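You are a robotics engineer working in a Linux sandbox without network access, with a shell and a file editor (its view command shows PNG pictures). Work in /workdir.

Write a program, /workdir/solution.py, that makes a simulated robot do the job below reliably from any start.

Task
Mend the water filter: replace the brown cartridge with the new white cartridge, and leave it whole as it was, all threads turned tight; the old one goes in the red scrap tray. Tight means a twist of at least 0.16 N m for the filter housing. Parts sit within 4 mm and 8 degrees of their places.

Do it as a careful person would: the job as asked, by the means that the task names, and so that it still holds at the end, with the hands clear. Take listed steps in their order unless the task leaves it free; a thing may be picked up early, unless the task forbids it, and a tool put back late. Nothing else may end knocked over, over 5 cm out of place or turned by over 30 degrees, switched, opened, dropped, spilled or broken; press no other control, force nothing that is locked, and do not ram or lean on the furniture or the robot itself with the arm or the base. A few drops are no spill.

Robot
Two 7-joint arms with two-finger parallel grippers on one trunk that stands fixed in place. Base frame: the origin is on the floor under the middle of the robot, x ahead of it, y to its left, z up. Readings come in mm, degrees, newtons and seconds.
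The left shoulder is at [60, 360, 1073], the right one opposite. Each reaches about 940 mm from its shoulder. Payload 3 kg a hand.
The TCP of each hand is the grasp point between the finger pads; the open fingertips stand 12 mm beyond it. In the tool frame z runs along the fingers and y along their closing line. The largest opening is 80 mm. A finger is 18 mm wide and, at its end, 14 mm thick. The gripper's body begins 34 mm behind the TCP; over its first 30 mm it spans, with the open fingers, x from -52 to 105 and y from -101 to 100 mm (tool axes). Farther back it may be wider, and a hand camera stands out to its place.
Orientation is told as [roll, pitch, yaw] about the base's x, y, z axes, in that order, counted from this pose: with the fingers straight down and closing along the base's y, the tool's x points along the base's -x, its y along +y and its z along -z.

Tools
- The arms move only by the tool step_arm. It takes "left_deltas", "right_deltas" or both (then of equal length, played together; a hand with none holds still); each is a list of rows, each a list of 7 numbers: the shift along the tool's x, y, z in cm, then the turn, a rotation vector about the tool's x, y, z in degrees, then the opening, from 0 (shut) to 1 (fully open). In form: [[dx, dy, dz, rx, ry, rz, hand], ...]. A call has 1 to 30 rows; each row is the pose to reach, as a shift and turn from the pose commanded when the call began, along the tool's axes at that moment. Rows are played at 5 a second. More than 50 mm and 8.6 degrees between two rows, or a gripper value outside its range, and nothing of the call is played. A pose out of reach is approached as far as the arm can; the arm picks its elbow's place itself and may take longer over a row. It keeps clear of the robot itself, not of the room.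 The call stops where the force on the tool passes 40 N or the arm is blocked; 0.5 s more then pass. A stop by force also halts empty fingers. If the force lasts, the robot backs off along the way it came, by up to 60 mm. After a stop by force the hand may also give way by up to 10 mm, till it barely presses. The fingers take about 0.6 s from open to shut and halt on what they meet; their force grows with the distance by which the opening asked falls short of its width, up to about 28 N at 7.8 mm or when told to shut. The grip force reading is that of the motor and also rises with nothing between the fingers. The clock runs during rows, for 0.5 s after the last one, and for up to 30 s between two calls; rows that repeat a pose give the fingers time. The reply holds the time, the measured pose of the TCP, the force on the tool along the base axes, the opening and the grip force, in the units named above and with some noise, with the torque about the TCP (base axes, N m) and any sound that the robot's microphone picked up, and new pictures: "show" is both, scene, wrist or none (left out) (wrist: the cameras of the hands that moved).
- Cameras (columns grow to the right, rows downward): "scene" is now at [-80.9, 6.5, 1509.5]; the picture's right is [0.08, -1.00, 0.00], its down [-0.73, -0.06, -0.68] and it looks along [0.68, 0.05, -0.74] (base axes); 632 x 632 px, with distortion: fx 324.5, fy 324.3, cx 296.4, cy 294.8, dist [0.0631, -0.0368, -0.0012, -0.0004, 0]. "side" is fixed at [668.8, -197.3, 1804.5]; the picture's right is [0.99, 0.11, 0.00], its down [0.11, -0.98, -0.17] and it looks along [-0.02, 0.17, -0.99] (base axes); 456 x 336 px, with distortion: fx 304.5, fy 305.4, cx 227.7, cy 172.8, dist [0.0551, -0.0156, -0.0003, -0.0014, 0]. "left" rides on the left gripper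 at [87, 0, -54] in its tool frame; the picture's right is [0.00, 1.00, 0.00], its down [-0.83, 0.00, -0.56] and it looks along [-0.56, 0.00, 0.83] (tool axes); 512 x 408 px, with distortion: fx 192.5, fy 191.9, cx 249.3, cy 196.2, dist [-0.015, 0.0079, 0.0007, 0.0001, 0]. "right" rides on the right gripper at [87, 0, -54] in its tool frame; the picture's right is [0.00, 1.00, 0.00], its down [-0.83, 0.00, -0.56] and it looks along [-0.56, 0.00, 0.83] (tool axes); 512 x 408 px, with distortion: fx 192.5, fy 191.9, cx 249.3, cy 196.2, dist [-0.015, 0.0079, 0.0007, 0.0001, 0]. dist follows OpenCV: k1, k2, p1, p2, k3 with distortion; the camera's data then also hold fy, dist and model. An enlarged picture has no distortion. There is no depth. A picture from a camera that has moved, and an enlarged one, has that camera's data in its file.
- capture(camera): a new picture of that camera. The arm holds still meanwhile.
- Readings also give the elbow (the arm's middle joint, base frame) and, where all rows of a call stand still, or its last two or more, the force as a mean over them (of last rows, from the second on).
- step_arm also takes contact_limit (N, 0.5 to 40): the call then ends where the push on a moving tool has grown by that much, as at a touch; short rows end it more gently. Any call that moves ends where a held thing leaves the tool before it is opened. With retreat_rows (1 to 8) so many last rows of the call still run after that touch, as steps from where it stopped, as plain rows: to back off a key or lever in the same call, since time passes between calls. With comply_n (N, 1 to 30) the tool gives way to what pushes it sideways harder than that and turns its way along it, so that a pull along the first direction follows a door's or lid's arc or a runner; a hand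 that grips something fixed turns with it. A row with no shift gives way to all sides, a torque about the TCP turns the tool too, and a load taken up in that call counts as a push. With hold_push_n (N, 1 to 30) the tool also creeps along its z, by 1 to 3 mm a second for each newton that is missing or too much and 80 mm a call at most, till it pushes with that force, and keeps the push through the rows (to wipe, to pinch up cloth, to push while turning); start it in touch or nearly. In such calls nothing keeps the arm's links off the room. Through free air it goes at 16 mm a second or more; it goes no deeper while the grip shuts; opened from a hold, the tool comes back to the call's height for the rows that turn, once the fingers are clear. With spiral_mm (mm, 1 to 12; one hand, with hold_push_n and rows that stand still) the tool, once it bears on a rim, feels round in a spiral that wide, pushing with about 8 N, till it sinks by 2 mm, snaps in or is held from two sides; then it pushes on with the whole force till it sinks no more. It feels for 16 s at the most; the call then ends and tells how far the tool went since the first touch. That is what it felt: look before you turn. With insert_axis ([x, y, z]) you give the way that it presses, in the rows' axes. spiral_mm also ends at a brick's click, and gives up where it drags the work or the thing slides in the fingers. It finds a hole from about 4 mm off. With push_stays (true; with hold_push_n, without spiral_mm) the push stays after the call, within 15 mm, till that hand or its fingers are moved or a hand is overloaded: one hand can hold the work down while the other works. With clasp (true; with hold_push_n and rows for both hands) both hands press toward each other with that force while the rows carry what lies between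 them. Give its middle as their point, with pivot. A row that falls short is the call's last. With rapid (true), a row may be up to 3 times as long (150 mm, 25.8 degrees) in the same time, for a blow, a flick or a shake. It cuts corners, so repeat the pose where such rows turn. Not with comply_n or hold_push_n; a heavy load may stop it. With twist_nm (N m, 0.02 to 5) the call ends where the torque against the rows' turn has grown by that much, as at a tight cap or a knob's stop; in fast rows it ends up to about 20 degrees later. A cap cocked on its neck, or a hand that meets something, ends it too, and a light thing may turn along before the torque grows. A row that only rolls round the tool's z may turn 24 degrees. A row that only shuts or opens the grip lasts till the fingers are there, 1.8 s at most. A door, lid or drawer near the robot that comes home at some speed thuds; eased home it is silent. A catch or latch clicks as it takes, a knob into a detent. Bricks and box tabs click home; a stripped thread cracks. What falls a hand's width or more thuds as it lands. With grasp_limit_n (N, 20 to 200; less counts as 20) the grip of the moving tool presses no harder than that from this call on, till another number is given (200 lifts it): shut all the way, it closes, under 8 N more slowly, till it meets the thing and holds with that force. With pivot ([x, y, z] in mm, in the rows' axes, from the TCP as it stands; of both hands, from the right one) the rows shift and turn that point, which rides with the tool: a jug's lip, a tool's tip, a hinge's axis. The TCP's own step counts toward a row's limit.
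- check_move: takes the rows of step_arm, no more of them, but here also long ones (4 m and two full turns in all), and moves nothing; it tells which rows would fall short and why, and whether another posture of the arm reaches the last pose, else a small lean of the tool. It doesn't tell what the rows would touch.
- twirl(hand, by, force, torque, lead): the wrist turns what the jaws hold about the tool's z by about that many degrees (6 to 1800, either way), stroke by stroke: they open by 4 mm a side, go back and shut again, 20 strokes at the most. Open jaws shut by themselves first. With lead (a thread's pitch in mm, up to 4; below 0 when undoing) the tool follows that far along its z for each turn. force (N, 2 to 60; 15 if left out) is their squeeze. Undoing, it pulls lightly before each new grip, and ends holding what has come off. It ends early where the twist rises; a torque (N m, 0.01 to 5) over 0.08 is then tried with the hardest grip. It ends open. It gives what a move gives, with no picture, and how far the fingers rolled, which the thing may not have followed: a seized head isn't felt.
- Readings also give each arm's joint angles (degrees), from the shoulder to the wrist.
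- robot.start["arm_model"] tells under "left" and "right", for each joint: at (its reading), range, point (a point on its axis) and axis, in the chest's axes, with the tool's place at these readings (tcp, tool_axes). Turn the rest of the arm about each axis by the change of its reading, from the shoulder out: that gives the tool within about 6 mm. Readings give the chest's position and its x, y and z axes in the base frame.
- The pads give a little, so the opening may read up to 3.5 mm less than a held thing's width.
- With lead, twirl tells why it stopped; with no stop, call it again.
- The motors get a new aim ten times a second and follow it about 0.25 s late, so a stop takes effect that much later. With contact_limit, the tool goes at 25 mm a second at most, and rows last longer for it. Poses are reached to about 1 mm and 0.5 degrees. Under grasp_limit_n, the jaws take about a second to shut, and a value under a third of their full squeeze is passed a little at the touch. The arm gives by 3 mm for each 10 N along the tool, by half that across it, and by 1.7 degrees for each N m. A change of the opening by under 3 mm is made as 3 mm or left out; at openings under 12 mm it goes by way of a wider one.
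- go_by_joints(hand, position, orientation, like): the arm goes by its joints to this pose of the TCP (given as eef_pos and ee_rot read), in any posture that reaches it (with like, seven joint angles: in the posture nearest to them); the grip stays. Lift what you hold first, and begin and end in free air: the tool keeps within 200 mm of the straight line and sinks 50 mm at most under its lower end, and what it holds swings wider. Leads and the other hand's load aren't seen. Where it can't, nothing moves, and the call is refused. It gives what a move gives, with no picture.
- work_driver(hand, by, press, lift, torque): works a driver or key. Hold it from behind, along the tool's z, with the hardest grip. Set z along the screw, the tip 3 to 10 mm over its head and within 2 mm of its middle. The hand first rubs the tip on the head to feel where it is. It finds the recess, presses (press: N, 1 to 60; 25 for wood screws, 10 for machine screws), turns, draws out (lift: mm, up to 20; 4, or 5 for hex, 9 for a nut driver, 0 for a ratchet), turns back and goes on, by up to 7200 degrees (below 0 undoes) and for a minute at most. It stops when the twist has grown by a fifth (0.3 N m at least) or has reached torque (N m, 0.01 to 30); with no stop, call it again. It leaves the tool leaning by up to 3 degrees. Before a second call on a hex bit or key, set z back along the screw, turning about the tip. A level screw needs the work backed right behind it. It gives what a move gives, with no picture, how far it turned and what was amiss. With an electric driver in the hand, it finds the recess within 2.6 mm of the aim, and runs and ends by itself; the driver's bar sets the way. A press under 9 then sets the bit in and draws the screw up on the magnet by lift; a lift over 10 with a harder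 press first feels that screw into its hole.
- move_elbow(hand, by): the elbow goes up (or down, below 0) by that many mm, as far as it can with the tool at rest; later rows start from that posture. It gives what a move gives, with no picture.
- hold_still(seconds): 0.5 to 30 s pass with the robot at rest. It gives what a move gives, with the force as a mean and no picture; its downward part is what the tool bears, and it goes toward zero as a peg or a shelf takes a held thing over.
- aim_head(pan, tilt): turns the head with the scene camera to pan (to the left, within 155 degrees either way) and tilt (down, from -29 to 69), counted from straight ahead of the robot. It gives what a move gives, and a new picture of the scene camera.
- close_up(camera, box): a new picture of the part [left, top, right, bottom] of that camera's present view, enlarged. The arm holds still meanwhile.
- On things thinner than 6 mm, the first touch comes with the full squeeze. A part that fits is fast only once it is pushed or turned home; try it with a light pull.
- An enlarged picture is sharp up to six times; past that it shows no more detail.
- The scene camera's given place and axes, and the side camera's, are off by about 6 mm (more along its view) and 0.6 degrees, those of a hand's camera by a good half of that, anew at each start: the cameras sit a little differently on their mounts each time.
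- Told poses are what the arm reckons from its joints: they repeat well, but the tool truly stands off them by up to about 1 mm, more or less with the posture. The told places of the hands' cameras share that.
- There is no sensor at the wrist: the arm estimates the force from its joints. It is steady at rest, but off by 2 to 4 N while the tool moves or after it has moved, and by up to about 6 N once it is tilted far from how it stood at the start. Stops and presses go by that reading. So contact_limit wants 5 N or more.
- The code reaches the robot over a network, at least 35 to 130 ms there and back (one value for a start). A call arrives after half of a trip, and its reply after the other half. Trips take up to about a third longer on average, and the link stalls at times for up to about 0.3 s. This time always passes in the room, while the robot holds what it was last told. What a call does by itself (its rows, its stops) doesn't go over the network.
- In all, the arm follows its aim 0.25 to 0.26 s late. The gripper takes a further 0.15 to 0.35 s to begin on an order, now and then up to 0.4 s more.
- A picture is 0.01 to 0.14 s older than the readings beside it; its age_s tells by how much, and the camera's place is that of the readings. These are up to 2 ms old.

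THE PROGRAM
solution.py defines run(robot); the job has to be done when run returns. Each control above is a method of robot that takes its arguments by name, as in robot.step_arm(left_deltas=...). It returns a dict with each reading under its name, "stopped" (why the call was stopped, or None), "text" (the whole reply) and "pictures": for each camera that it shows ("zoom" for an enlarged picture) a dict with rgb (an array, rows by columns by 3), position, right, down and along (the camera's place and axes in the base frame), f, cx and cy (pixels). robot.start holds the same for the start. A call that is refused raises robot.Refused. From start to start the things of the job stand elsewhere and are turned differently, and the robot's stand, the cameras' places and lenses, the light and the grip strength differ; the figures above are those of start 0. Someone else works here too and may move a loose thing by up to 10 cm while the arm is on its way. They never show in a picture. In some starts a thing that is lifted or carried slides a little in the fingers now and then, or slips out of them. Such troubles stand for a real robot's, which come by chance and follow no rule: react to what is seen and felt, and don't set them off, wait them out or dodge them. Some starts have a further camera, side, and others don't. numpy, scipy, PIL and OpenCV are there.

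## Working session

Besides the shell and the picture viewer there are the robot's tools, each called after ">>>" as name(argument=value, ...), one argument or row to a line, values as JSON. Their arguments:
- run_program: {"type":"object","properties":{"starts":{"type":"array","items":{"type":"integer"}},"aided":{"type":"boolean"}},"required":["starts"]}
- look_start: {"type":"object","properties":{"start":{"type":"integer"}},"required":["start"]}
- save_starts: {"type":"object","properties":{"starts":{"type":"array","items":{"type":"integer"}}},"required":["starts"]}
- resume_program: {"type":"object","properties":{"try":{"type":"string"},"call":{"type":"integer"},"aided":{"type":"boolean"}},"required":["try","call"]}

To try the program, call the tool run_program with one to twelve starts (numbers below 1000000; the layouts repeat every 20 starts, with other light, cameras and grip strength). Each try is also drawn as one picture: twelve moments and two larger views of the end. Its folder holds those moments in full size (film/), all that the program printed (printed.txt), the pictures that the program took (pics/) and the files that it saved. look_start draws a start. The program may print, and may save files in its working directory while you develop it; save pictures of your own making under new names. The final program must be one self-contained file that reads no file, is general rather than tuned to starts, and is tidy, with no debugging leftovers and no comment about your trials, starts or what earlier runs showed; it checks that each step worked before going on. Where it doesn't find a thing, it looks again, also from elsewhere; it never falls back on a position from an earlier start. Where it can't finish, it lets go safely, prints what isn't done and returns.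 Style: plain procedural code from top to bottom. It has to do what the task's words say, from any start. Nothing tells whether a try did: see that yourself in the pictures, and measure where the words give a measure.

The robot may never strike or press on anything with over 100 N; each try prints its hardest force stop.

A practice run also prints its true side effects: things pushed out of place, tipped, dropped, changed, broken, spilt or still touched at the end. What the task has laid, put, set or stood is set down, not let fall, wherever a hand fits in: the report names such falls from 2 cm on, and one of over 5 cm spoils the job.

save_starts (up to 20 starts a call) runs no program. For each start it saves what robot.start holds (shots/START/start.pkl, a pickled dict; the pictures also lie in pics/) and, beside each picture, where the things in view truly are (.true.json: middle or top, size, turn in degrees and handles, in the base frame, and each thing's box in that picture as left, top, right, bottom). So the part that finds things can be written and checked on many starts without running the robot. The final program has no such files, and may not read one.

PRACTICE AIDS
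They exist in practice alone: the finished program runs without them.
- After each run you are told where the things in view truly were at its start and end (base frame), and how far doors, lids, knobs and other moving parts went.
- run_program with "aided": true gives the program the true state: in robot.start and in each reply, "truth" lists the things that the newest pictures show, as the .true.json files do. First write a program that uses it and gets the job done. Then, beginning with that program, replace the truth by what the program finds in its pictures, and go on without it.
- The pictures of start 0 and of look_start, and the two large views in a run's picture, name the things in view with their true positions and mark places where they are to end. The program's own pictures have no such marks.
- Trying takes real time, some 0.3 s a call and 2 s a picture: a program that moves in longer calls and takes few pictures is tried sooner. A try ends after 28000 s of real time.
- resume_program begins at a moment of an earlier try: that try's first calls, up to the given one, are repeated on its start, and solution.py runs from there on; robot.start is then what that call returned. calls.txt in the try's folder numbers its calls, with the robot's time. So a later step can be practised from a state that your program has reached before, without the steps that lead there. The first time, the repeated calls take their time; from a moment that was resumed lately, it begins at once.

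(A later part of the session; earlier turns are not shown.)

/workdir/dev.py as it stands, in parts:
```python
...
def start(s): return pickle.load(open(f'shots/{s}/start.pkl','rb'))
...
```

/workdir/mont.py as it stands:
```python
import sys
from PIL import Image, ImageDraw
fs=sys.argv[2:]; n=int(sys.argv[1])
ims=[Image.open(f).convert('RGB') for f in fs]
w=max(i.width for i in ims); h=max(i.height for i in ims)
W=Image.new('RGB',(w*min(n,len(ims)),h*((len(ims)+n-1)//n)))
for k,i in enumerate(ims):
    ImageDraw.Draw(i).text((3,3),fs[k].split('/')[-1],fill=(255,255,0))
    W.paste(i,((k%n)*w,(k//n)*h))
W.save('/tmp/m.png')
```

View /tmp/m.png

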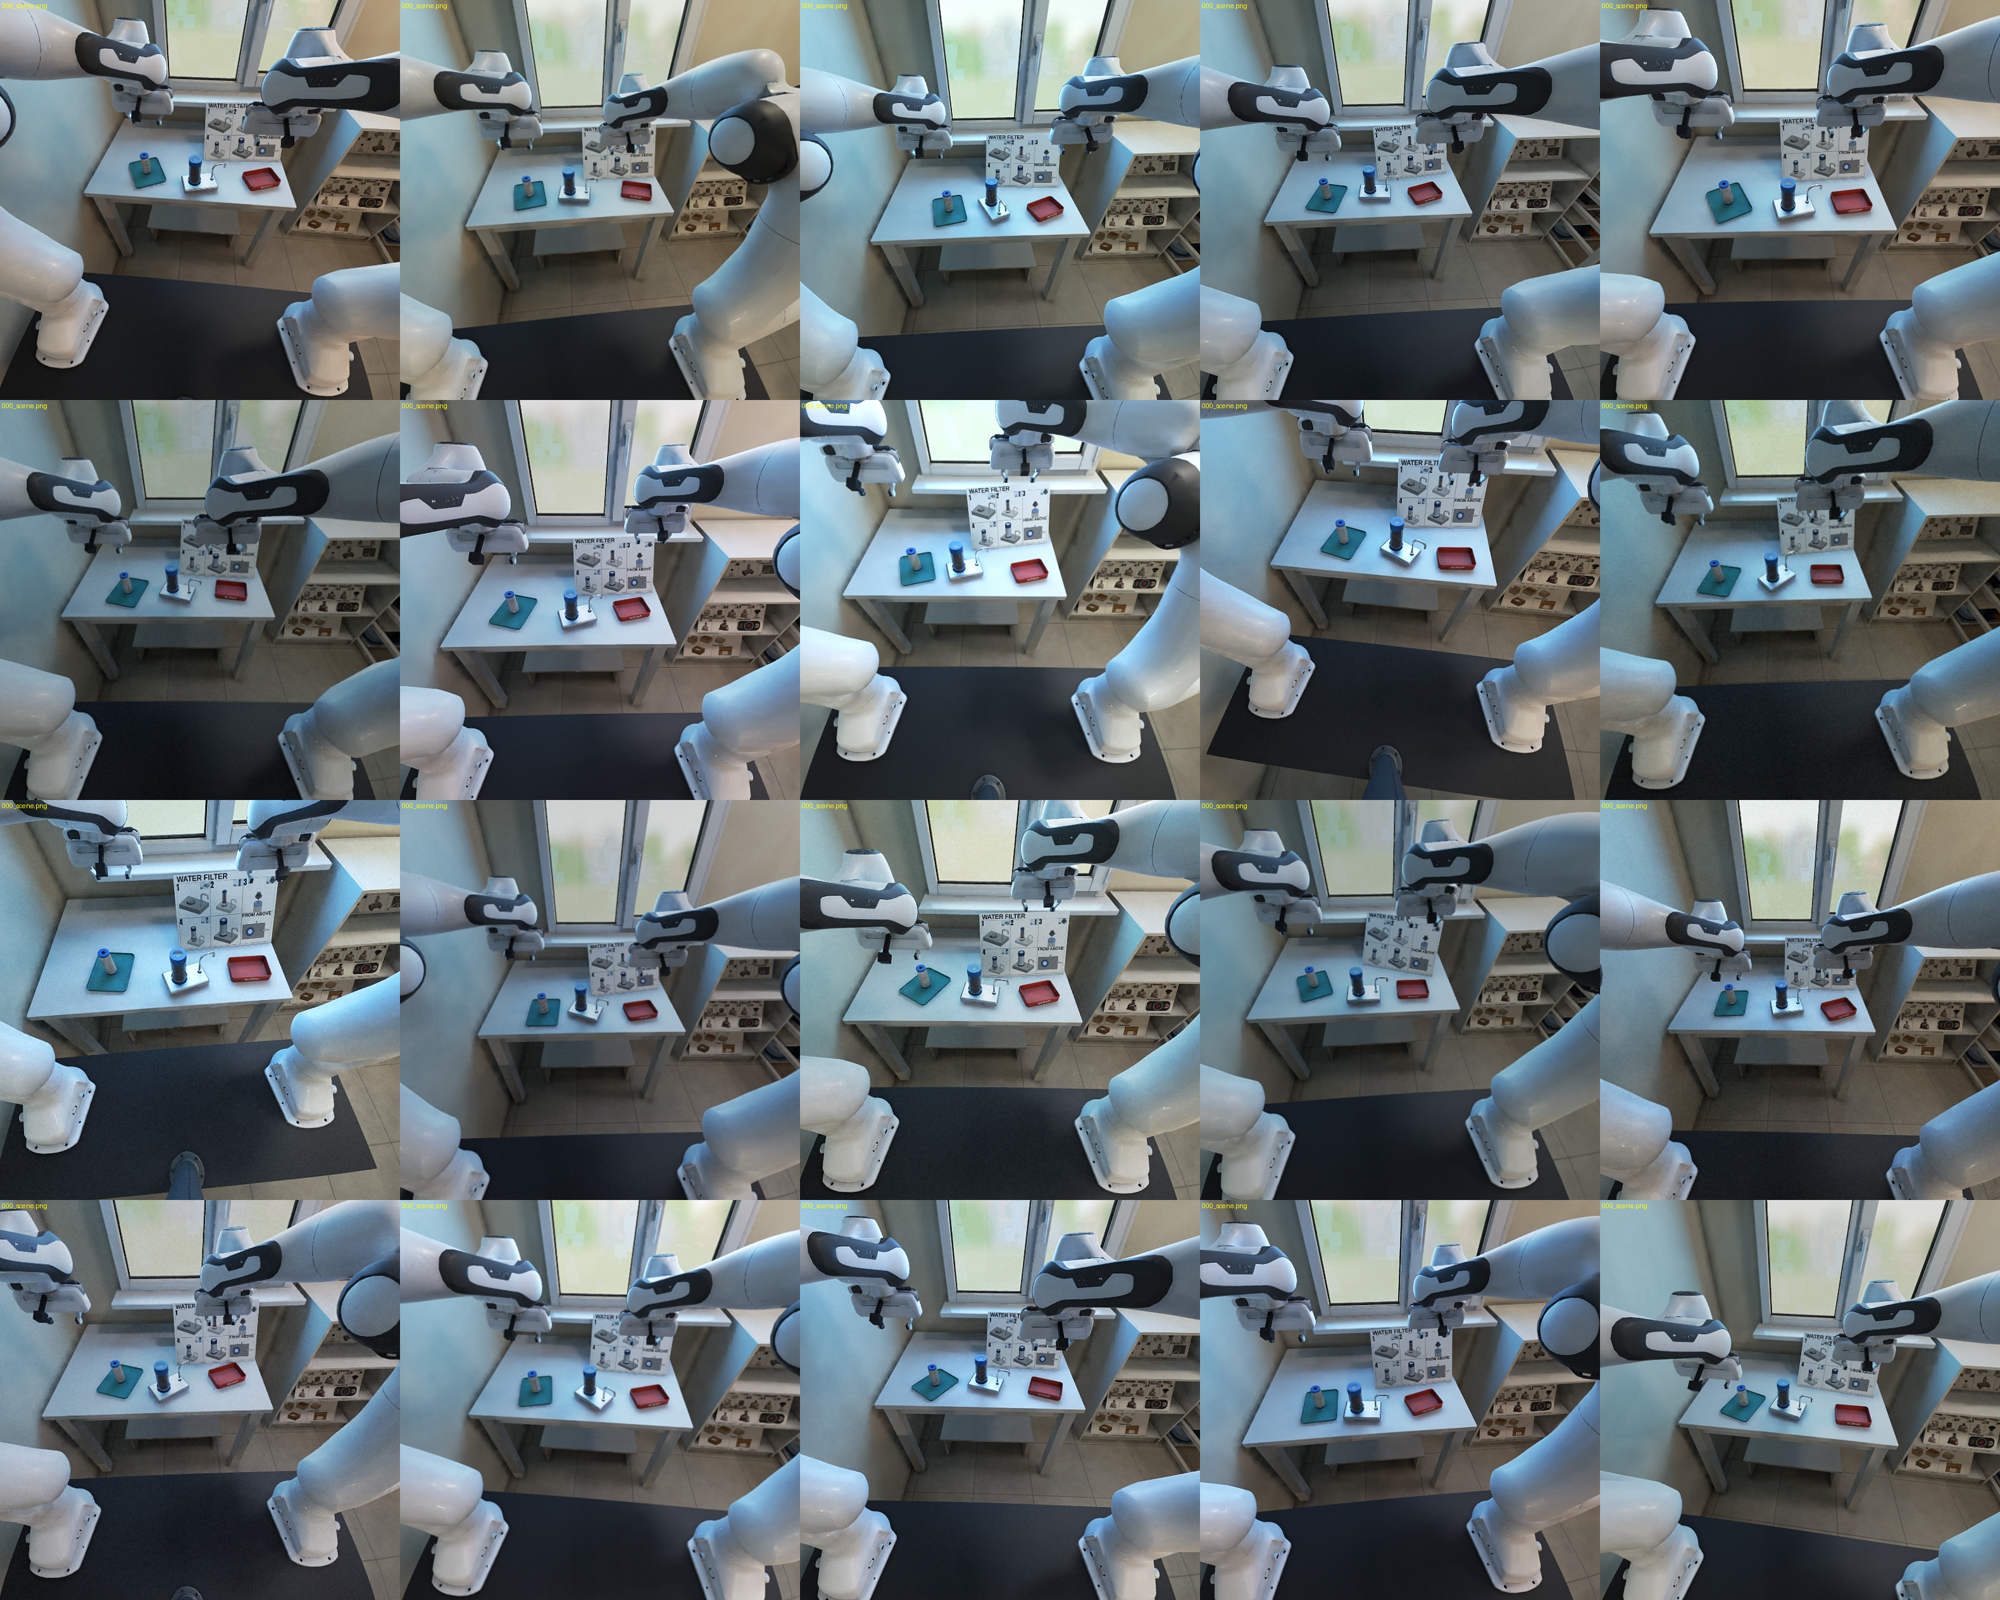

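```bash
cd /workdir; python mont.py 4 $(ls runs/009_start2/pics/*zoom.png) runs/009_start2/pics/022_left.png; python -c "
from PIL import Image
im=Image.open('/tmp/m.png'); print(im.size)"; cat runs/009_start2/pics/006_zoom.json; cat runs/009_start2/printed.txt
```

```text
(2048, 1230)
{"position": [669.8, 25.0, 1018.3], "right": [0.8646, 0.5026, -0.0036], "down": [0.4171, -0.7136, 0.5629], "along": [0.2803, -0.4881, -0.8266], "f": 543.5, "cx": 253.9, "cy": 159.9, "age_s": 0.023}## above housing t 4.5 gap 80.0 
## above housing t 14.0 gap 80.0 
    twirl 124.7 [712.8, -49.9, 920.6] ['stopped: it has come off its thread and is still held']
## off t 124.7 gap 55.0  HELD rel [ 0.4  0.2 54.6] tilt 0
## lifted t 126.9 gap 55.0  HELD rel [ 0.3  0.9 54.1] tilt 0
park (np.float64(23.889099946448983), array([626., 310.]))
## over park t 129.8 gap 55.0  HELD rel [ 0.   0.3 54. ] tilt 1
## low park t 131.9 gap 55.0  HELD rel [-0.2 -0.4 54.8] tilt 0
    move 134.2 [626.6, 310.5, 875.2] ['stopped in row 8 (left hand): the force on the tool changed by as much as was asked; the commanded p']
## parked t 137.3 gap 79.9  MOVED filter housing [627. 309. 836.]->[626. 310. 820.] tilt 0
## above stopper t 140.0 gap 39.8 
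## stopper gripped t 143.1 gap 17.0  HELD rel [-0.4 -0.1 13.8] tilt 0
## stopper lifted t 144.8 gap 17.0  HELD rel [-0.4 -0.3 14.6] tilt 1
## stopper over white t 146.8 gap 17.0  HELD rel [-1.1 -0.3 13.3] tilt 1
## stopper near white t 148.9 gap 17.0  HELD rel [-1.  -0.7 13.9] tilt 1
    move 152.0 [696.4, 168.7, 887.0] ['stopped in row 11 (left hand): the force on the tool changed by as much as was asked; the commanded ']
## stopper in t 155.0 gap 79.7  MOVED cartridge stopper [697. 169. 898.]->[696. 169. 872.] tilt 0
## above brown t 161.5 gap 80.0 
## brown gripped t 166.4 gap 41.5  HELD rel [ 0.   0.5 40.9] tilt 0
## brown lifted t 168.7 gap 41.5  HELD rel [ 0.8  0.1 41.3] tilt 0
## brown over red t 170.8 gap 41.5  HELD rel [ 0.4 -0.8 41.2] tilt 0
## brown low t 173.7 gap 41.5  HELD rel [-0.2 -0.2 40.6] tilt 0
    move 176.0 [671.7, -322.5, 852.9] ['stopped in row 8 (right hand): the force on the tool changed by as much as was asked; the commanded ']
## brown in t 182.0 gap 80.0  MOVED brown cartridge [ 671. -323.  827.]->[ 671. -323.  811.] tilt 0
## above white t 183.3 gap 79.7 
## white gripped t 187.9 gap 41.9  HELD rel [-0.4 -1.4 48.3] tilt 0
## white lifted t 189.5 gap 41.9  HELD rel [-0.1 -0.9 48.6] tilt 1 MOVED cartridge stopper [696. 169. 873.]->[696. 169. 942.] tilt 1
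## white over base t 191.4 gap 41.9  HELD rel [-0.2 -0.8 49.2] tilt 0 MOVED cartridge stopper [696. 169. 942.]->[713. -51. 941.] tilt 0
    move 195.7 [713.3, -49.9, 887.3] ['stopped in row 17 (left hand): the force on the tool changed by as much as was asked; the commanded ']
## white in t 198.7 gap 79.9  MOVED white cartridge [713. -51. 880.]->[713. -51. 838.] tilt 0 MOVED cartridge stopper [713. -51. 941.]->[713. -51. 899.] tilt 0
## above housing t 201.4 gap 79.9 
## housing gripped t 206.0 gap 55.0  HELD rel [-0.4 -0.6 51.1] tilt 0
## housing lifted t 208.5 gap 55.0  HELD rel [-0.3 -1.2 51.8] tilt 1
## housing over t 213.5 gap 55.0  HELD rel [-0.1 -1.4 51.6] tilt 0
## housing low t 219.2 gap 55.0  HELD rel [ 0.2 -0.5 51.4] tilt 0
    move 222.6 [713.3, -49.9, 912.4] ['stopped in row 13 (left hand): the force on the tool changed by as much as was asked; the commanded ']
## housing on t 222.6 gap 55.0  HELD rel [ 0.4  0.2 51.4] tilt 0
    twirl 297.6 [712.9, -49.4, 902.0] ['stopped: the twist at the wrist rose to the torque asked for']
['fingers rolled: 1066.0', 'strokes: 8', 'stopped: the twist at the wrist rose to the torque asked for']
## end t 299.0 gap 80.0  MOVED water filter base [676. -76. 815.]->[673. -72. 815.] tilt 0 MOVED filter housing [713. -50. 861.]->[713. -50. 852.] tilt 0
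wall 426.3218388557434
```

View /tmp/m.png

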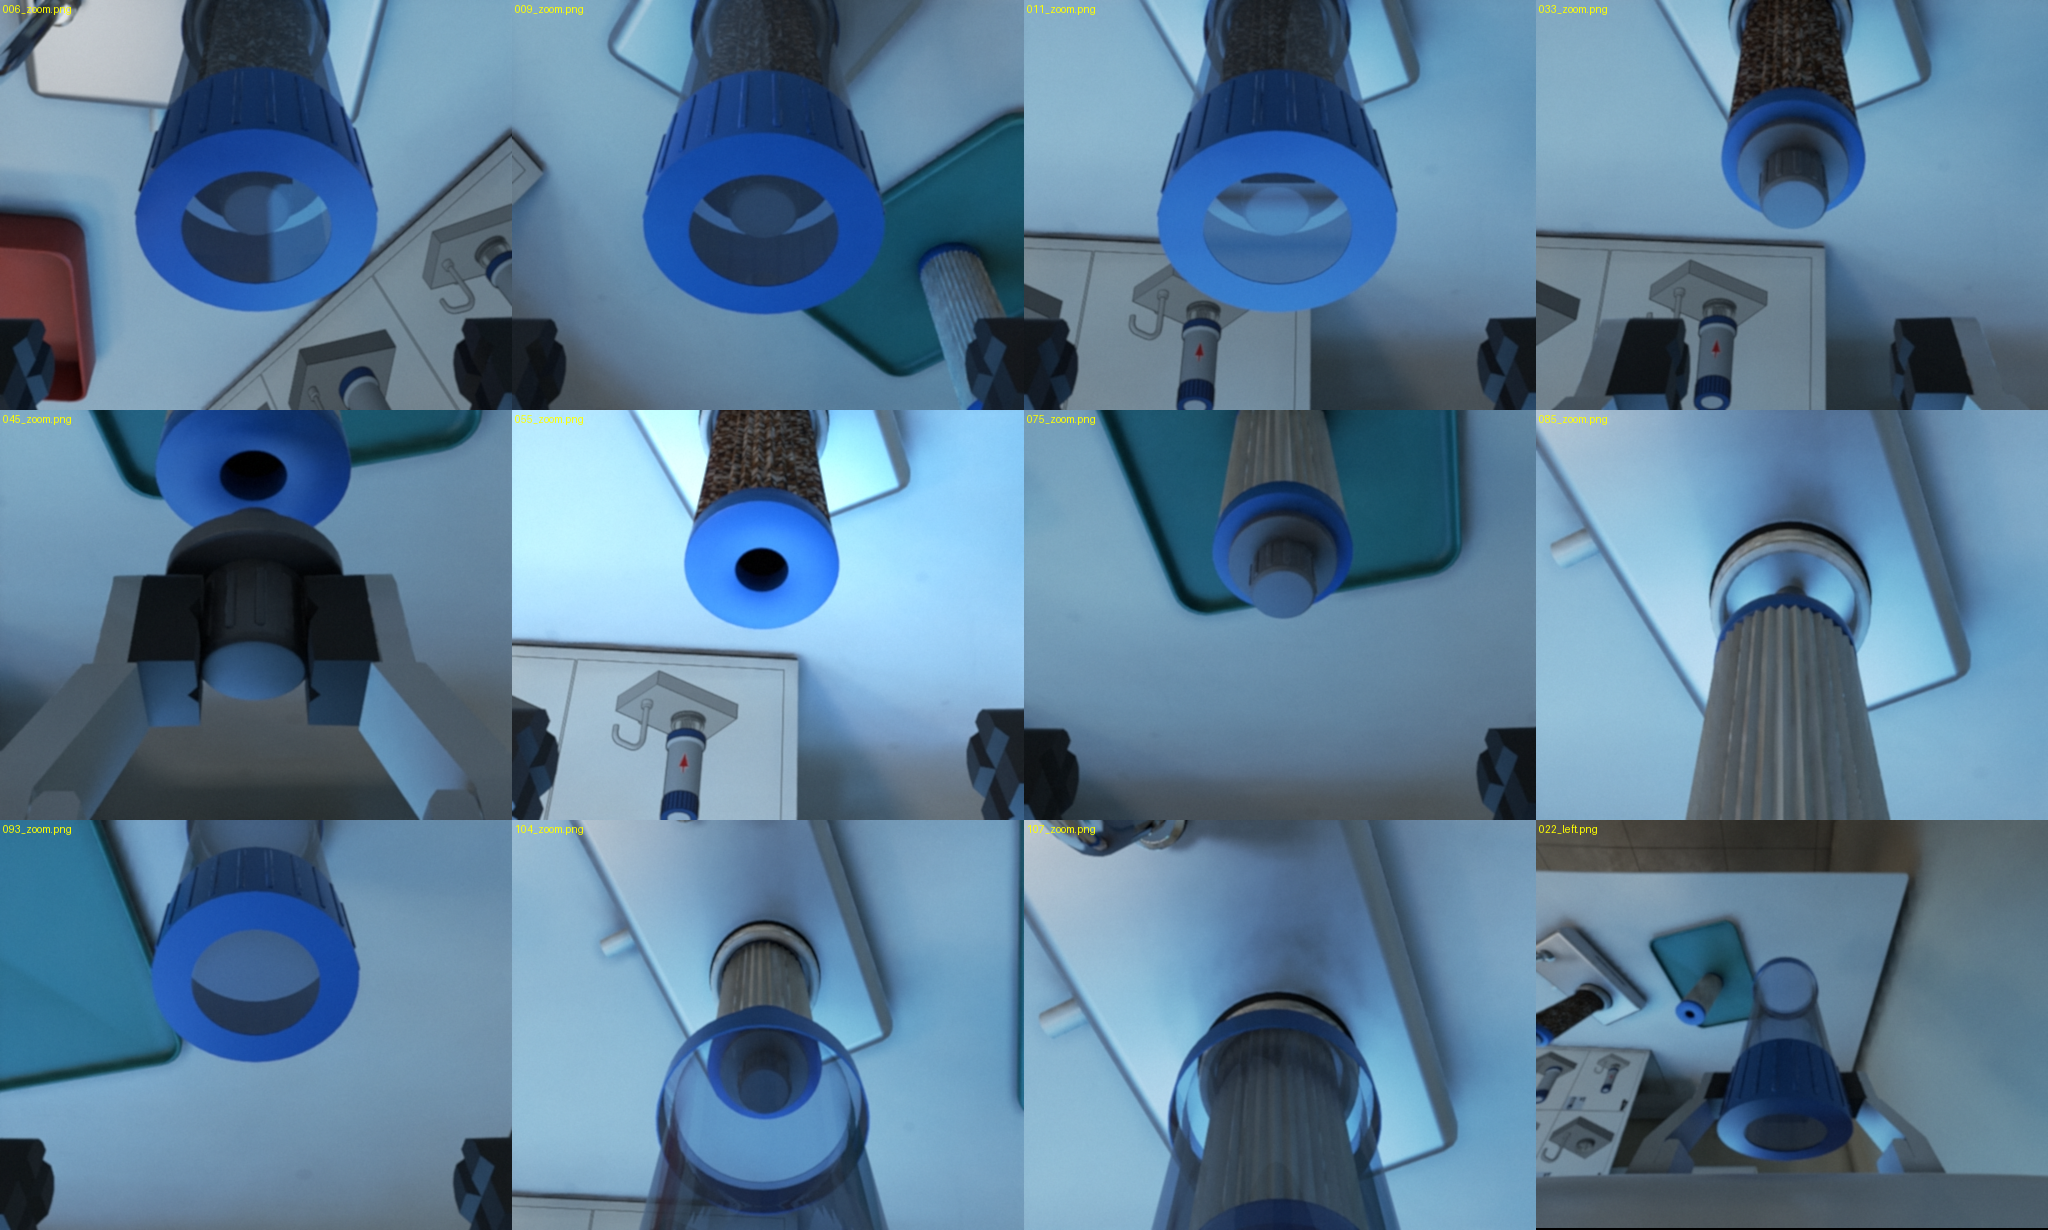

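```bash
cd /workdir; cat > solution.py <<'EOF'
import numpy as np
def run(robot):
    r=robot.aim_head(pan=0,tilt=45)
    p=r['pictures']['scene']
    P=np.array([[x,y,z] for x in (330,900) for y in (-480,620) for z in (750,930)],float)-p['position']
    u=p['cx']+p['f']*(P@p['right'])/(P@p['along']); v=p['cy']+p['f']*(P@p['down'])/(P@p['along'])
    print(u.min(),v.min(),u.max(),v.max(),p['rgb'].shape, robot.start['left_eef_pos'],robot.start['left_ee_rot'],robot.start['right_eef_pos'],robot.start['right_ee_rot'])
    P=np.array([[600,y,z] for y in (-480,620) for z in (750,)]+[[330,0,750],[850,0,950]],float)-p['position']
    u=p['cx']+p['f']*(P@p['right'])/(P@p['along']); v=p['cy']+p['f']*(P@p['down'])/(P@p['along'])
    r=robot.close_up(camera='scene',box=[int(u.min()),int(v.min()),int(u.max()),int(v.max())])
    print(r['pictures']['zoom']['rgb'].shape,r['pictures']['zoom']['f'])
EOF
grep -E "HELD|stopped" runs/009_start1/printed.txt | head -40; grep -E "HELD|stopped" runs/009_start4/printed.txt | head -12; cat runs/010_start4/printed.txt; tail -40 runs/008_start0/printed.txt | cut -c1-220
```

```text
    twirl 143.9 [730.9, 11.9, 919.1] ['stopped: it has come off its thread and is still held']
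## off t 143.9 gap 55.3  MOVED water filter base [734. -31. 815.]->[743. -31. 815.] tilt 0 HELD rel [-1.4  0.3 53.1] tilt 0
## lifted t 146.2 gap 54.9  HELD rel [-1.6  0.2 61.5] tilt 1
## over park t 149.4 gap 54.9  HELD rel [-1.4 -0.2 61.5] tilt 0
## low park t 151.6 gap 54.9  HELD rel [-0.9 -0.5 61.6] tilt 1
    move 153.7 [661.6, 354.1, 881.7] ['stopped in row 6 (left hand): the force on the tool changed by as much as was asked; the commanded p']
## stopper gripped t 162.3 gap 16.8  HELD rel [ 0.5  0.  13.3] tilt 0
## stopper lifted t 164.1 gap 16.8  HELD rel [ 0.6 -0.9 13.9] tilt 0
## stopper over white t 166.0 gap 16.8  HELD rel [-0.1  0.8 13.6] tilt 0
## stopper near white t 168.2 gap 16.8  HELD rel [ 0.3 -0.1 13.8] tilt 0
    move 171.4 [754.7, 229.0, 886.3] ['stopped in row 11 (left hand): the force on the tool changed by as much as was asked; the commanded ']
## brown gripped t 185.8 gap 40.9  HELD rel [-0.  -0.1 41.1] tilt 0
## brown lifted t 188.2 gap 40.9  HELD rel [ 0.1 -0.4 41.2] tilt 0
## brown over red t 190.7 gap 40.9  HELD rel [-0.1 -1.2 41.8] tilt 0
## brown low t 193.5 gap 40.9  HELD rel [-0.1 -0.4 41.8] tilt 0
    move 196.1 [724.4, -345.5, 852.9] ['stopped in row 9 (right hand): the force on the tool changed by as much as was asked; the commanded ']
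## white gripped t 208.7 gap 41.6  HELD rel [ 0.4  0.3 47.2] tilt 0
    move 210.2 [753.4, 229.1, 927.8] ['stopped in row 4 (left hand): the held thing left the tool; the commanded pose is now the measured o']
## white lifted t 210.2 gap 31.8  HELD rel [ -1.4  -5.1 116.8] tilt 0 MOVED cartridge stopper [754. 228. 873.]->[755. 224. 872.] tilt 0
## white over base t 212.2 gap 0.0  HELD rel [-23.4 210.4 119.5] tilt 0
## off t 222.7 gap 70.0  MOVED water filter base [545. -48. 815.]->[490. -23. 815.] tilt 0 MOVED cartridge stopper [526.  -7. 899.]->[528.  -1. 899.] tilt 0 HELD rel [ 0.3  1.6 55.5] tilt 0 MOVED brown cartridge [526.  -7. 838.]->[529.  -1. 838.] tilt 0
## lifted t 224.8 gap 55.5  HELD rel [-0.5  1.1 66.9] tilt 1
## over park t 228.0 gap 55.5  MOVED cartridge stopper [528.  -1. 899.]->[685.  -8. 765.] tilt 117 HELD rel [ 1.3  0.8 66.7] tilt 1
## low park t 228.9 gap 55.5  MOVED cartridge stopper [685.  -8. 765.]->[690. -21. 764.] tilt 116 HELD rel [ 1.   0.5 66.4] tilt 1
gripped defl 0.0 z 902.7 F [-0.3, 3.7, 1.1] Tz -0.13 hous -76.0 base -76.0 [545.0, -48.0]
free defl -0.7 z 902.7 F [0.0, 4.3, 0.9] Tz -0.35 hous -75.0 base -76.0 [545.0, -48.0]
free defl -0.9 z 902.8 F [-1.0, 3.9, 0.9] Tz -0.31 hous -73.0 base -76.0 [545.0, -48.0]
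free defl -0.8 z 902.8 F [-1.3, 3.5, 1.4] Tz -0.25 hous -71.0 base -76.0 [545.0, -48.0]
free defl -0.9 z 902.8 F [-1.4, 3.1, 1.1] Tz -0.23 hous -69.0 base -76.0 [545.0, -48.0]
push defl -0.7 z 902.8 F [-4.6, 8.2, 13.8] Tz -0.28 hous -63.0 base -76.0 [545.0, -48.0]
push defl -0.6 z 902.9 F [-4.9, 6.7, 16.1] Tz -0.24 hous -56.0 base -76.0 [545.0, -48.0]
push defl -0.5 z 902.9 F [-4.0, 6.6, 13.4] Tz -0.17 hous -50.0 base -76.0 [545.0, -48.0]
push defl -0.4 z 903.0 F [-3.8, 6.2, 12.7] Tz -0.07 hous -44.0 base -76.0 [545.0, -48.0]
push defl -0.3 z 903.0 F [-5.3, 7.5, 15.5] Tz -0.06 hous -38.0 base -76.0 [545.0, -48.0]
['chest axes: [[1.0, 0.0, 0.0004], [0.0, 1.0, -0.0002], [-0.0004, 0.0002, 1.0]]', 'head pan, tilt: [-0.8, 44.8]']
fast defl -0.2 z 903.4 F [-2.2, 6.2, 14.4] Tz -0.03 hous 10.0 base -76.0 [545.0, -48.0]
left_elbow: [245.8, 236.1, 1311.1]
right_eef_pos: [673.8, -308.7, 1000.1]
right_ee_rot: [0.0, -0.1, -0.3]
right_contact_force: [-3.9, -1.3, -0.5]
right_mean force: [-3.8, -1.3, -0.57]
right_torque: [0.11, -0.26, 0.1]
right_finger_gap: 79.9
right_grip_force: 0.0
right_joint angles: [0.7, 15.6, 4.4, 108.8, -1.4, 55.5, 6.1]
right_elbow: [224.1, -352.0, 1355.2]
chest position: [-0.1, 0.1, 1072.9]
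chest axes: [[1.0, 0.0, 0.0], [0.0, 1.0, 0.0], [0.0, 0.0, 1.0]]
head pan, tilt: [4.5, 47.3]
grip t 367.9 pos [614.7, 22.9, 904.7] rot [-0.2, 0.0, 59.6] F [-3.7, 0.3, 1.0] Tq [0.18, 0.01, 0.37] gap 55.1 gf 27.9 stopped None
    | left joints allow a turn about the tool's z of: [330.0, -60.0]
[0.38 0.38 0.37 0.35 0.35 0.36]
0 [-0.2, 0.1, 47.6] [614.7, 23.0, 904.6] [-4.3, 0.7, 0.9] Tz 0.150 +- 0.017 housing 114.0 [782.0, 923.0] base -76.0 [634.0, -17.0, 815.0]
1 [-0.2, 0.1, 35.7] [614.6, 23.1, 904.5] [-4.4, 1.7, 1.2] Tz 0.080 +- 0.008 housing 102.0 [782.0, 923.0] base -76.0 [634.0, -17.0, 815.0]
2 [-0.2, 0.2, 23.7] [614.7, 23.2, 904.4] [-4.8, 4.2, 1.4] Tz 0.232 +- 0.013 housing 90.0 [782.0, 923.0] base -76.0 [634.0, -17.0, 815.0]
3 [-0.2, 0.3, 11.8] [614.7, 23.3, 904.2] [-4.1, 3.5, 1.9] Tz 0.117 +- 0.011 housing 78.0 [782.0, 923.0] base -76.0 [634.0, -17.0, 815.0]
4 [-0.1, 0.0, 8.8] [614.8, 23.3, 904.2] [-4.8, 4.2, 1.5] Tz -0.002 +- 0.009 housing 75.0 [782.0, 923.0] base -76.0 [634.0, -17.0, 815.0]
5 [-0.1, 0.1, 5.7] [614.9, 23.3, 904.2] [-4.8, 3.3, 1.3] Tz 0.122 +- 0.018 housing 72.0 [782.0, 923.0] base -76.0 [635.0, -17.0, 815.0]
6 [-0.1, 0.1, 2.9] [614.9, 23.3, 904.2] [-4.6, 2.7, 0.8] Tz 0.175 +- 0.008 housing 70.0 [782.0, 923.0] base -76.0 [635.0, -17.0, 815.0]
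7 [-0.1, 0.2, -0.3] [615.0, 23.4, 904.1] [-4.1, 2.9, 2.0] Tz 0.145 +- 0.013 housing 66.0 [782.0, 923.0] base -76.0 [635.0, -18.0, 815.0]
8 [-0.1, 0.2, -3.2] [615.0, 23.4, 904.1] [-4.8, 1.8, 0.2] Tz 0.310 +- 0.019 housing 64.0 [782.0, 923.0] base -76.0 [635.0, -18.0, 815.0]
9 [-0.1, 0.2, -6.0] [615.1, 23.4, 904.1] [-4.5, 2.0, 2.0] Tz 0.363 +- 0.018 housing 61.0 [782.0, 923.0] base -76.0 [635.0, -18.0, 815.0]
10 [-0.1, 0.2, -9.0] [615.2, 23.4, 904.0] [-4.3, 1.1, 1.4] Tz 0.462 +- 0.019 housing 58.0 [781.0, 923.0] base -76.0 [635.0, -18.0, 815.0]
11 [0.0, 0.1, -11.9] [615.3, 23.4, 904.0] [-3.5, 1.6, 2.2] Tz 0.350 +- 0.024 housing 55.0 [781.0, 923.0] base -76.0 [635.0, -18.0, 815.0]
12 [0.0, 0.2, -14.9] [615.4, 23.4, 904.0] [-3.7, 2.4, 1.6] Tz 0.317 +- 0.016 housing 52.0 [781.0, 922.0] base -76.0 [635.0, -18.0, 815.0]
13 [0.0, 0.2, -17.7] [615.5, 23.2, 903.8] [-3.8, 2.1, 1.2] Tz 0.253 +- 0.025 housing 50.0 [781.0, 922.0] base -76.0 [635.0, -18.0, 815.0]
14 [0.0, 0.2, -20.9] [615.5, 23.2, 903.8] [-1.2, 0.9, 0.6] Tz 0.363 +- 0.022 housing 47.0 [781.0, 922.0] base -76.0 [635.0, -18.0, 815.0]
15 [0.0, 0.2, -23.7] [615.5, 23.2, 903.8] [-2.4, 1.9, 0.6] Tz 0.332 +- 0.009 housing 44.0 [781.0, 922.0] base -76.0 [635.0, -18.0, 815.0]
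16 [0.0, 0.1, -26.2] [616.3, 22.6, 903.8] [1.5, 0.4, 0.3] Tz 0.802 +- 0.023 housing 42.0 [781.0, 922.0] base -78.0 [634.0, -19.0, 815.0]
17 [0.0, 0.0, -29.6] [616.0, 21.6, 903.7] [-0.6, -2.5, 0.5] Tz 0.587 +- 0.017 housing 39.0 [781.0, 922.0] base -81.0 [632.0, -21.0, 815.0]
18 [0.0, 0.0, -32.1] [615.5, 22.8, 903.8] [-0.6, -1.0, -1.1] Tz 0.777 +- 0.026 housing 36.0 [781.0, 922.0] base -83.0 [629.0, -20.0, 815.0]
19 [0.0, 0.1, -35.1] [615.8, 22.8, 903.8] [0.0, -0.2, 0.0] Tz 0.753 +- 0.024 housing 34.0 [781.0, 922.0] base -86.0 [627.0, -21.0, 815.0]
20 [0.0, 0.2, -38.2] [615.8, 22.7, 903.8] [0.3, -0.3, -0.5] Tz 0.653 +- 0.024 housing 31.0 [781.0, 922.0] base -89.0 [625.0, -22.0, 815.0]
21 [0.0, 0.0, -41.5] [615.5, 22.5, 903.8] [-1.5, -1.0, -1.3] Tz 0.465 +- 0.021 housing 28.0 [781.0, 922.0] base -92.0 [622.0, -22.0, 815.0]
22 [0.0, 0.0, -44.1] [615.9, 22.7, 903.8] [-1.0, -0.4, -0.5] Tz 0.622 +- 0.020 housing 25.0 [781.0, 922.0] base -94.0 [621.0, -22.0, 815.0]
23 [0.0, 0.0, -47.3] [615.9, 22.4, 903.8] [-0.9, -1.1, 0.0] Tz 0.678 +- 0.016 housing 22.0 [781.0, 922.0] base -97.0 [619.0, -23.0, 815.0]
```

>>> run_program(
  starts=[20,21,22,23,24,25,26,27,28,29],
  aided=true,
)

```text
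start 20: the program ran to its end; ended at 1 s after 2 calls; force stops 0; side effects: none; picture: runs/011_start20/film.png
truly, at the start (base frame, mm): water filter base middle [635.0, -18.0, 815.0], turned -76.0 degrees; white cartridge middle [685.0, 276.0, 811.0], turned -65.0 degrees; cartridge stopper middle [616.0, 23.0, 899.0], turned -76.0 degrees; filter housing middle [616.0, 23.0, 852.0], turned -76.0 degrees; brown cartridge middle [616.0, 23.0, 838.0], turned -76.0 degrees; filter scrap top [674.0, -308.0, 754.0], turned -71.0 degrees; red scrap tray middle [674.0, -308.0, 767.0], turned -71.0 degrees; teal tray middle [685.0, 276.0, 756.0], turned -65.0 degrees
truly, at the end (base frame, mm): water filter base middle [635.0, -18.0, 815.0], turned -76.0 degrees; white cartridge middle [685.0, 276.0, 811.0], turned -65.0 degrees; cartridge stopper middle [616.0, 23.0, 899.0], turned -76.0 degrees; filter housing middle [616.0, 23.0, 852.0], turned -76.0 degrees; brown cartridge middle [616.0, 23.0, 838.0], turned -76.0 degrees; filter scrap top [674.0, -308.0, 754.0], turned -71.0 degrees; red scrap tray middle [674.0, -308.0, 767.0], turned -71.0 degrees; teal tray middle [685.0, 276.0, 756.0], turned -65.0 degrees
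9.27155571292883 212.74139854338185 517.2365891333593 393.3088821739791 (632, 632, 3) [614.7, 290.3, 1165.7] [-0.1, -0.1, 0.0] [516.9, -238.6, 1087.1] [0.0, -0.1, 0.1]
(632, 632, 3) 593.3

start 21: the program ran to its end; ended at 1 s after 2 calls; force stops 0; side effects: none; picture: runs/011_start21/film.png
truly, at the start (base frame, mm): water filter base middle [734.0, -31.0, 815.0], turned -98.0 degrees; white cartridge middle [754.0, 229.0, 811.0], turned -80.0 degrees; cartridge stopper middle [732.0, 15.0, 899.0], turned -98.0 degrees; filter housing middle [732.0, 15.0, 852.0], turned -98.0 degrees; brown cartridge middle [732.0, 15.0, 838.0], turned -98.0 degrees; filter scrap top [724.0, -345.0, 754.0], turned -106.0 degrees; teal tray middle [754.0, 229.0, 756.0], turned -80.0 degrees
truly, at the end (base frame, mm): water filter base middle [734.0, -31.0, 815.0], turned -98.0 degrees; white cartridge middle [754.0, 229.0, 811.0], turned -80.0 degrees; cartridge stopper middle [732.0, 15.0, 899.0], turned -98.0 degrees; filter housing middle [732.0, 15.0, 852.0], turned -98.0 degrees; brown cartridge middle [732.0, 15.0, 838.0], turned -98.0 degrees; filter scrap top [724.0, -345.0, 754.0], turned -106.0 degrees; teal tray middle [754.0, 229.0, 756.0], turned -80.0 degrees
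2.8987032148788785 210.23551546491638 523.2988297647825 394.7334921265316 (632, 632, 3) [511.9, 173.5, 1090.2] [0.0, 0.0, 0.0] [483.8, -275.5, 1140.4] [0.0, 0.0, 0.0]
(632, 632, 3) 594.4

start 22: the program ran to its end; ended at 1 s after 2 calls; force stops 0; side effects: none; picture: runs/011_start22/film.png
truly, at the start (base frame, mm): water filter base middle [676.0, -76.0, 815.0], turned -156.0 degrees; white cartridge middle [696.0, 169.0, 811.0], turned -78.0 degrees; cartridge stopper middle [713.0, -50.0, 899.0], turned -156.0 degrees; filter housing middle [713.0, -50.0, 852.0], turned -156.0 degrees; brown cartridge middle [713.0, -50.0, 838.0], turned -156.0 degrees; filter scrap top [671.0, -323.0, 754.0], turned -66.0 degrees; teal tray middle [696.0, 169.0, 756.0], turned -78.0 degrees; red scrap tray middle [671.0, -323.0, 767.0], turned -66.0 degrees
truly, at the end (base frame, mm): water filter base middle [676.0, -76.0, 815.0], turned -156.0 degrees; white cartridge middle [696.0, 169.0, 811.0], turned -78.0 degrees; cartridge stopper middle [713.0, -50.0, 899.0], turned -156.0 degrees; filter housing middle [713.0, -50.0, 852.0], turned -156.0 degrees; brown cartridge middle [713.0, -50.0, 838.0], turned -156.0 degrees; filter scrap top [671.0, -323.0, 754.0], turned -66.0 degrees; teal tray middle [696.0, 169.0, 756.0], turned -78.0 degrees; red scrap tray middle [671.0, -323.0, 767.0], turned -66.0 degrees
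8.5343778266257 212.41136279681683 520.1686310845848 394.0781050660469 (632, 632, 3) [599.3, 210.4, 1073.7] [0.0, 0.0, 0.0] [580.1, -351.0, 1166.8] [0.0, 0.0, 0.0]
(632, 632, 3) 594.3

start 23: the program ran to its end; ended at 1 s after 2 calls; force stops 0; side effects: none; picture: runs/011_start23/film.png
truly, at the start (base frame, mm): water filter base middle [735.0, 7.0, 815.0], turned -93.0 degrees; white cartridge middle [714.0, 277.0, 811.0], turned -103.0 degrees; cartridge stopper middle [729.0, 52.0, 899.0], turned -93.0 degrees; filter housing middle [729.0, 52.0, 852.0], turned -93.0 degrees; brown cartridge middle [729.0, 52.0, 838.0], turned -93.0 degrees; filter scrap top [707.0, -237.0, 754.0], turned -71.0 degrees; teal tray middle [714.0, 277.0, 756.0], turned -103.0 degrees; red scrap tray middle [707.0, -237.0, 767.0], turned -71.0 degrees
truly, at the end (base frame, mm): water filter base middle [735.0, 7.0, 815.0], turned -93.0 degrees; white cartridge middle [714.0, 277.0, 811.0], turned -103.0 degrees; cartridge stopper middle [729.0, 52.0, 899.0], turned -93.0 degrees; filter housing middle [729.0, 52.0, 852.0], turned -93.0 degrees; brown cartridge middle [729.0, 52.0, 838.0], turned -93.0 degrees; filter scrap top [707.0, -237.0, 754.0], turned -71.0 degrees; teal tray middle [714.0, 277.0, 756.0], turned -103.0 degrees; red scrap tray middle [707.0, -237.0, 767.0], turned -71.0 degrees
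11.320609132368247 212.81319801181542 518.0028441519246 392.72974721023405 (632, 632, 3) [512.9, 282.6, 1107.3] [0.0, 0.1, 0.0] [543.4, -150.0, 1158.6] [0.0, 0.0, 0.0]
(632, 632, 3) 595.7

start 24: the program ran to its end; ended at 1 s after 2 calls; force stops 0; side effects: none; picture: runs/011_start24/film.png
truly, at the start (base frame, mm): water filter base middle [545.0, -48.0, 815.0], turned -76.0 degrees; white cartridge middle [578.0, 260.0, 811.0], turned -63.0 degrees; cartridge stopper middle [526.0, -7.0, 899.0], turned -76.0 degrees; filter housing middle [526.0, -7.0, 852.0], turned -76.0 degrees; brown cartridge middle [526.0, -7.0, 838.0], turned -76.0 degrees; filter scrap top [561.0, -287.0, 754.0], turned -82.0 degrees; red scrap tray middle [561.0, -287.0, 767.0], turned -82.0 degrees; water filter leaflet middle [812.0, -187.0, 883.0], turned -86.0 degrees; teal tray middle [578.0, 260.0, 756.0], turned -63.0 degrees
truly, at the end (base frame, mm): water filter base middle [545.0, -48.0, 815.0], turned -76.0 degrees; white cartridge middle [578.0, 260.0, 811.0], turned -63.0 degrees; cartridge stopper middle [526.0, -7.0, 899.0], turned -76.0 degrees; filter housing middle [526.0, -7.0, 852.0], turned -76.0 degrees; brown cartridge middle [526.0, -7.0, 838.0], turned -76.0 degrees; filter scrap top [561.0, -287.0, 754.0], turned -82.0 degrees; red scrap tray middle [561.0, -287.0, 767.0], turned -82.0 degrees; water filter leaflet middle [812.0, -187.0, 883.0], turned -86.0 degrees; teal tray middle [578.0, 260.0, 756.0], turned -63.0 degrees
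7.492709436504981 211.66817535712084 519.4874292250373 393.3344649644019 (632, 632, 3) [544.2, 230.0, 1169.6] [0.0, 0.0, 0.1] [578.3, -242.4, 1149.2] [0.0, 0.0, 0.0]
(632, 632, 3) 594.9

start 25: the program ran to its end; ended at 1 s after 2 calls; force stops 0; side effects: none; picture: runs/011_start25/film.png
truly, at the start (base frame, mm): water filter base middle [669.0, 41.0, 815.0], turned -107.0 degrees; white cartridge middle [683.0, 320.0, 811.0], turned -104.0 degrees; cartridge stopper middle [674.0, 86.0, 899.0], turned -107.0 degrees; filter housing middle [674.0, 86.0, 852.0], turned -107.0 degrees; brown cartridge middle [674.0, 86.0, 838.0], turned -107.0 degrees; filter scrap top [680.0, -213.0, 754.0], turned -99.0 degrees; red scrap tray middle [680.0, -213.0, 767.0], turned -99.0 degrees; water filter leaflet middle [903.0, -161.0, 883.0], turned -95.0 degrees; teal tray middle [683.0, 320.0, 756.0], turned -104.0 degrees
truly, at the end (base frame, mm): water filter base middle [669.0, 41.0, 815.0], turned -107.0 degrees; white cartridge middle [683.0, 320.0, 811.0], turned -104.0 degrees; cartridge stopper middle [674.0, 86.0, 899.0], turned -107.0 degrees; filter housing middle [674.0, 86.0, 852.0], turned -107.0 degrees; brown cartridge middle [674.0, 86.0, 838.0], turned -107.0 degrees; filter scrap top [680.0, -213.0, 754.0], turned -99.0 degrees; red scrap tray middle [680.0, -213.0, 767.0], turned -99.0 degrees; water filter leaflet middle [903.0, -161.0, 883.0], turned -95.0 degrees; teal tray middle [683.0, 320.0, 756.0], turned -104.0 degrees
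2.448224953876263 210.07738349728191 523.821422556743 394.8297579886108 (632, 632, 3) [495.0, 303.7, 1105.1] [0.0, 0.0, 0.1] [671.2, -187.6, 1111.7] [0.0, 0.0, 0.1]
(632, 632, 3) 595.6

start 26: the program ran to its end; ended at 1 s after 2 calls; force stops 0; side effects: none; picture: runs/011_start26/film.png
truly, at the start (base frame, mm): water filter base middle [578.0, 17.0, 815.0], turned -73.0 degrees; white cartridge middle [614.0, 339.0, 811.0], turned -105.0 degrees; cartridge stopper middle [557.0, 57.0, 899.0], turned -73.0 degrees; filter housing middle [557.0, 57.0, 852.0], turned -73.0 degrees; brown cartridge middle [557.0, 57.0, 838.0], turned -73.0 degrees; filter scrap top [607.0, -233.0, 754.0], turned -77.0 degrees; red scrap tray middle [607.0, -233.0, 767.0], turned -77.0 degrees; teal tray middle [614.0, 339.0, 756.0], turned -105.0 degrees; water filter leaflet middle [822.0, -160.0, 883.0], turned -87.0 degrees
truly, at the end (base frame, mm): water filter base middle [578.0, 17.0, 815.0], turned -73.0 degrees; white cartridge middle [614.0, 339.0, 811.0], turned -105.0 degrees; cartridge stopper middle [557.0, 57.0, 899.0], turned -73.0 degrees; filter housing middle [557.0, 57.0, 852.0], turned -73.0 degrees; brown cartridge middle [557.0, 57.0, 838.0], turned -73.0 degrees; filter scrap top [607.0, -233.0, 754.0], turned -77.0 degrees; red scrap tray middle [607.0, -233.0, 767.0], turned -77.0 degrees; teal tray middle [614.0, 339.0, 756.0], turned -105.0 degrees; water filter leaflet middle [822.0, -160.0, 883.0], turned -87.0 degrees
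-3.6595956181953966 209.43046596998704 528.348188288231 398.0587806305927 (632, 632, 3) [579.2, 306.8, 1134.0] [-0.1, 0.0, -0.1] [505.7, -152.5, 1075.7] [0.0, 0.0, 0.0]
(632, 632, 3) 596.1

start 27: the program ran to its end; ended at 1 s after 2 calls; force stops 0; side effects: none; picture: runs/011_start27/film.png
truly, at the start (base frame, mm): water filter base middle [633.0, 103.0, 815.0], turned -74.0 degrees; white cartridge middle [635.0, 354.0, 811.0], turned -74.0 degrees; cartridge stopper middle [612.0, 144.0, 899.0], turned -74.0 degrees; filter housing middle [612.0, 144.0, 852.0], turned -74.0 degrees; brown cartridge middle [612.0, 144.0, 838.0], turned -74.0 degrees; filter scrap top [610.0, -193.0, 754.0], turned -76.0 degrees; red scrap tray middle [610.0, -193.0, 767.0], turned -76.0 degrees; teal tray middle [635.0, 354.0, 756.0], turned -74.0 degrees
truly, at the end (base frame, mm): water filter base middle [633.0, 103.0, 815.0], turned -74.0 degrees; white cartridge middle [635.0, 354.0, 811.0], turned -74.0 degrees; cartridge stopper middle [612.0, 144.0, 899.0], turned -74.0 degrees; filter housing middle [612.0, 144.0, 852.0], turned -74.0 degrees; brown cartridge middle [612.0, 144.0, 838.0], turned -74.0 degrees; filter scrap top [610.0, -193.0, 754.0], turned -76.0 degrees; red scrap tray middle [610.0, -193.0, 767.0], turned -76.0 degrees; teal tray middle [635.0, 354.0, 756.0], turned -74.0 degrees
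3.5249071709748137 211.26167512420284 524.0626413299389 396.07637675483477 (632, 632, 3) [513.6, 306.4, 1131.7] [0.0, -0.1, 0.0] [406.9, -55.4, 1063.4] [0.0, 0.0, 0.0]
(632, 632, 3) 594.7

start 28: the program ran to its end; ended at 1 s after 2 calls; force stops 0; side effects: none; picture: runs/011_start28/film.png
truly, at the start (base frame, mm): water filter base middle [609.0, 3.0, 815.0], turned -119.0 degrees; white cartridge middle [650.0, 301.0, 811.0], turned -104.0 degrees; cartridge stopper middle [623.0, 46.0, 899.0], turned -119.0 degrees; filter housing middle [623.0, 46.0, 852.0], turned -119.0 degrees; brown cartridge middle [623.0, 46.0, 838.0], turned -119.0 degrees; filter scrap top [591.0, -229.0, 754.0], turned -85.0 degrees; red scrap tray middle [591.0, -229.0, 767.0], turned -85.0 degrees; teal tray middle [650.0, 301.0, 756.0], turned -104.0 degrees; water filter leaflet middle [904.0, -143.0, 883.0], turned -85.0 degrees
truly, at the end (base frame, mm): water filter base middle [609.0, 3.0, 815.0], turned -119.0 degrees; white cartridge middle [650.0, 301.0, 811.0], turned -104.0 degrees; cartridge stopper middle [623.0, 46.0, 899.0], turned -119.0 degrees; filter housing middle [623.0, 46.0, 852.0], turned -119.0 degrees; brown cartridge middle [623.0, 46.0, 838.0], turned -119.0 degrees; filter scrap top [591.0, -229.0, 754.0], turned -85.0 degrees; red scrap tray middle [591.0, -229.0, 767.0], turned -85.0 degrees; teal tray middle [650.0, 301.0, 756.0], turned -104.0 degrees; water filter leaflet middle [904.0, -143.0, 883.0], turned -85.0 degrees
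6.968710880696165 211.23057426442114 520.4068546508609 393.19267985645934 (632, 632, 3) [505.9, 252.8, 1102.3] [0.0, 0.0, 0.0] [532.2, -237.4, 1068.8] [0.0, 0.0, 0.0]
(632, 632, 3) 595.0

start 29: the program ran to its end; ended at 1 s after 2 calls; force stops 0; side effects: none; picture: runs/011_start29/film.png
truly, at the start (base frame, mm): water filter base middle [669.0, 36.0, 815.0], turned -50.0 degrees; white cartridge middle [655.0, 330.0, 811.0], turned -102.0 degrees; cartridge stopper middle [633.0, 65.0, 899.0], turned -50.0 degrees; filter housing middle [633.0, 65.0, 852.0], turned -50.0 degrees; brown cartridge middle [633.0, 65.0, 838.0], turned -50.0 degrees; filter scrap top [667.0, -205.0, 754.0], turned -92.0 degrees; red scrap tray middle [667.0, -205.0, 767.0], turned -92.0 degrees; teal tray middle [655.0, 330.0, 756.0], turned -102.0 degrees
truly, at the end (base frame, mm): water filter base middle [669.0, 36.0, 815.0], turned -50.0 degrees; white cartridge middle [655.0, 330.0, 811.0], turned -102.0 degrees; cartridge stopper middle [633.0, 65.0, 899.0], turned -50.0 degrees; filter housing middle [633.0, 65.0, 852.0], turned -50.0 degrees; brown cartridge middle [633.0, 65.0, 838.0], turned -50.0 degrees; filter scrap top [667.0, -205.0, 754.0], turned -92.0 degrees; red scrap tray middle [667.0, -205.0, 767.0], turned -92.0 degrees; teal tray middle [655.0, 330.0, 756.0], turned -102.0 degrees
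1.6090212888852307 209.98678431615232 525.5865237436741 396.0503979574713 (632, 632, 3) [485.1, 233.7, 1110.8] [0.0, 0.0, 0.0] [538.7, -185.7, 1064.9] [0.0, 0.0, 0.0]
(632, 632, 3) 593.9
```

```bash
cd /workdir
python mont.py 3 $(for s in 21 24 25 26 27 29; do ls runs/011_start$s/pics/*zoom.png; done)
```

```text
(no output)
```

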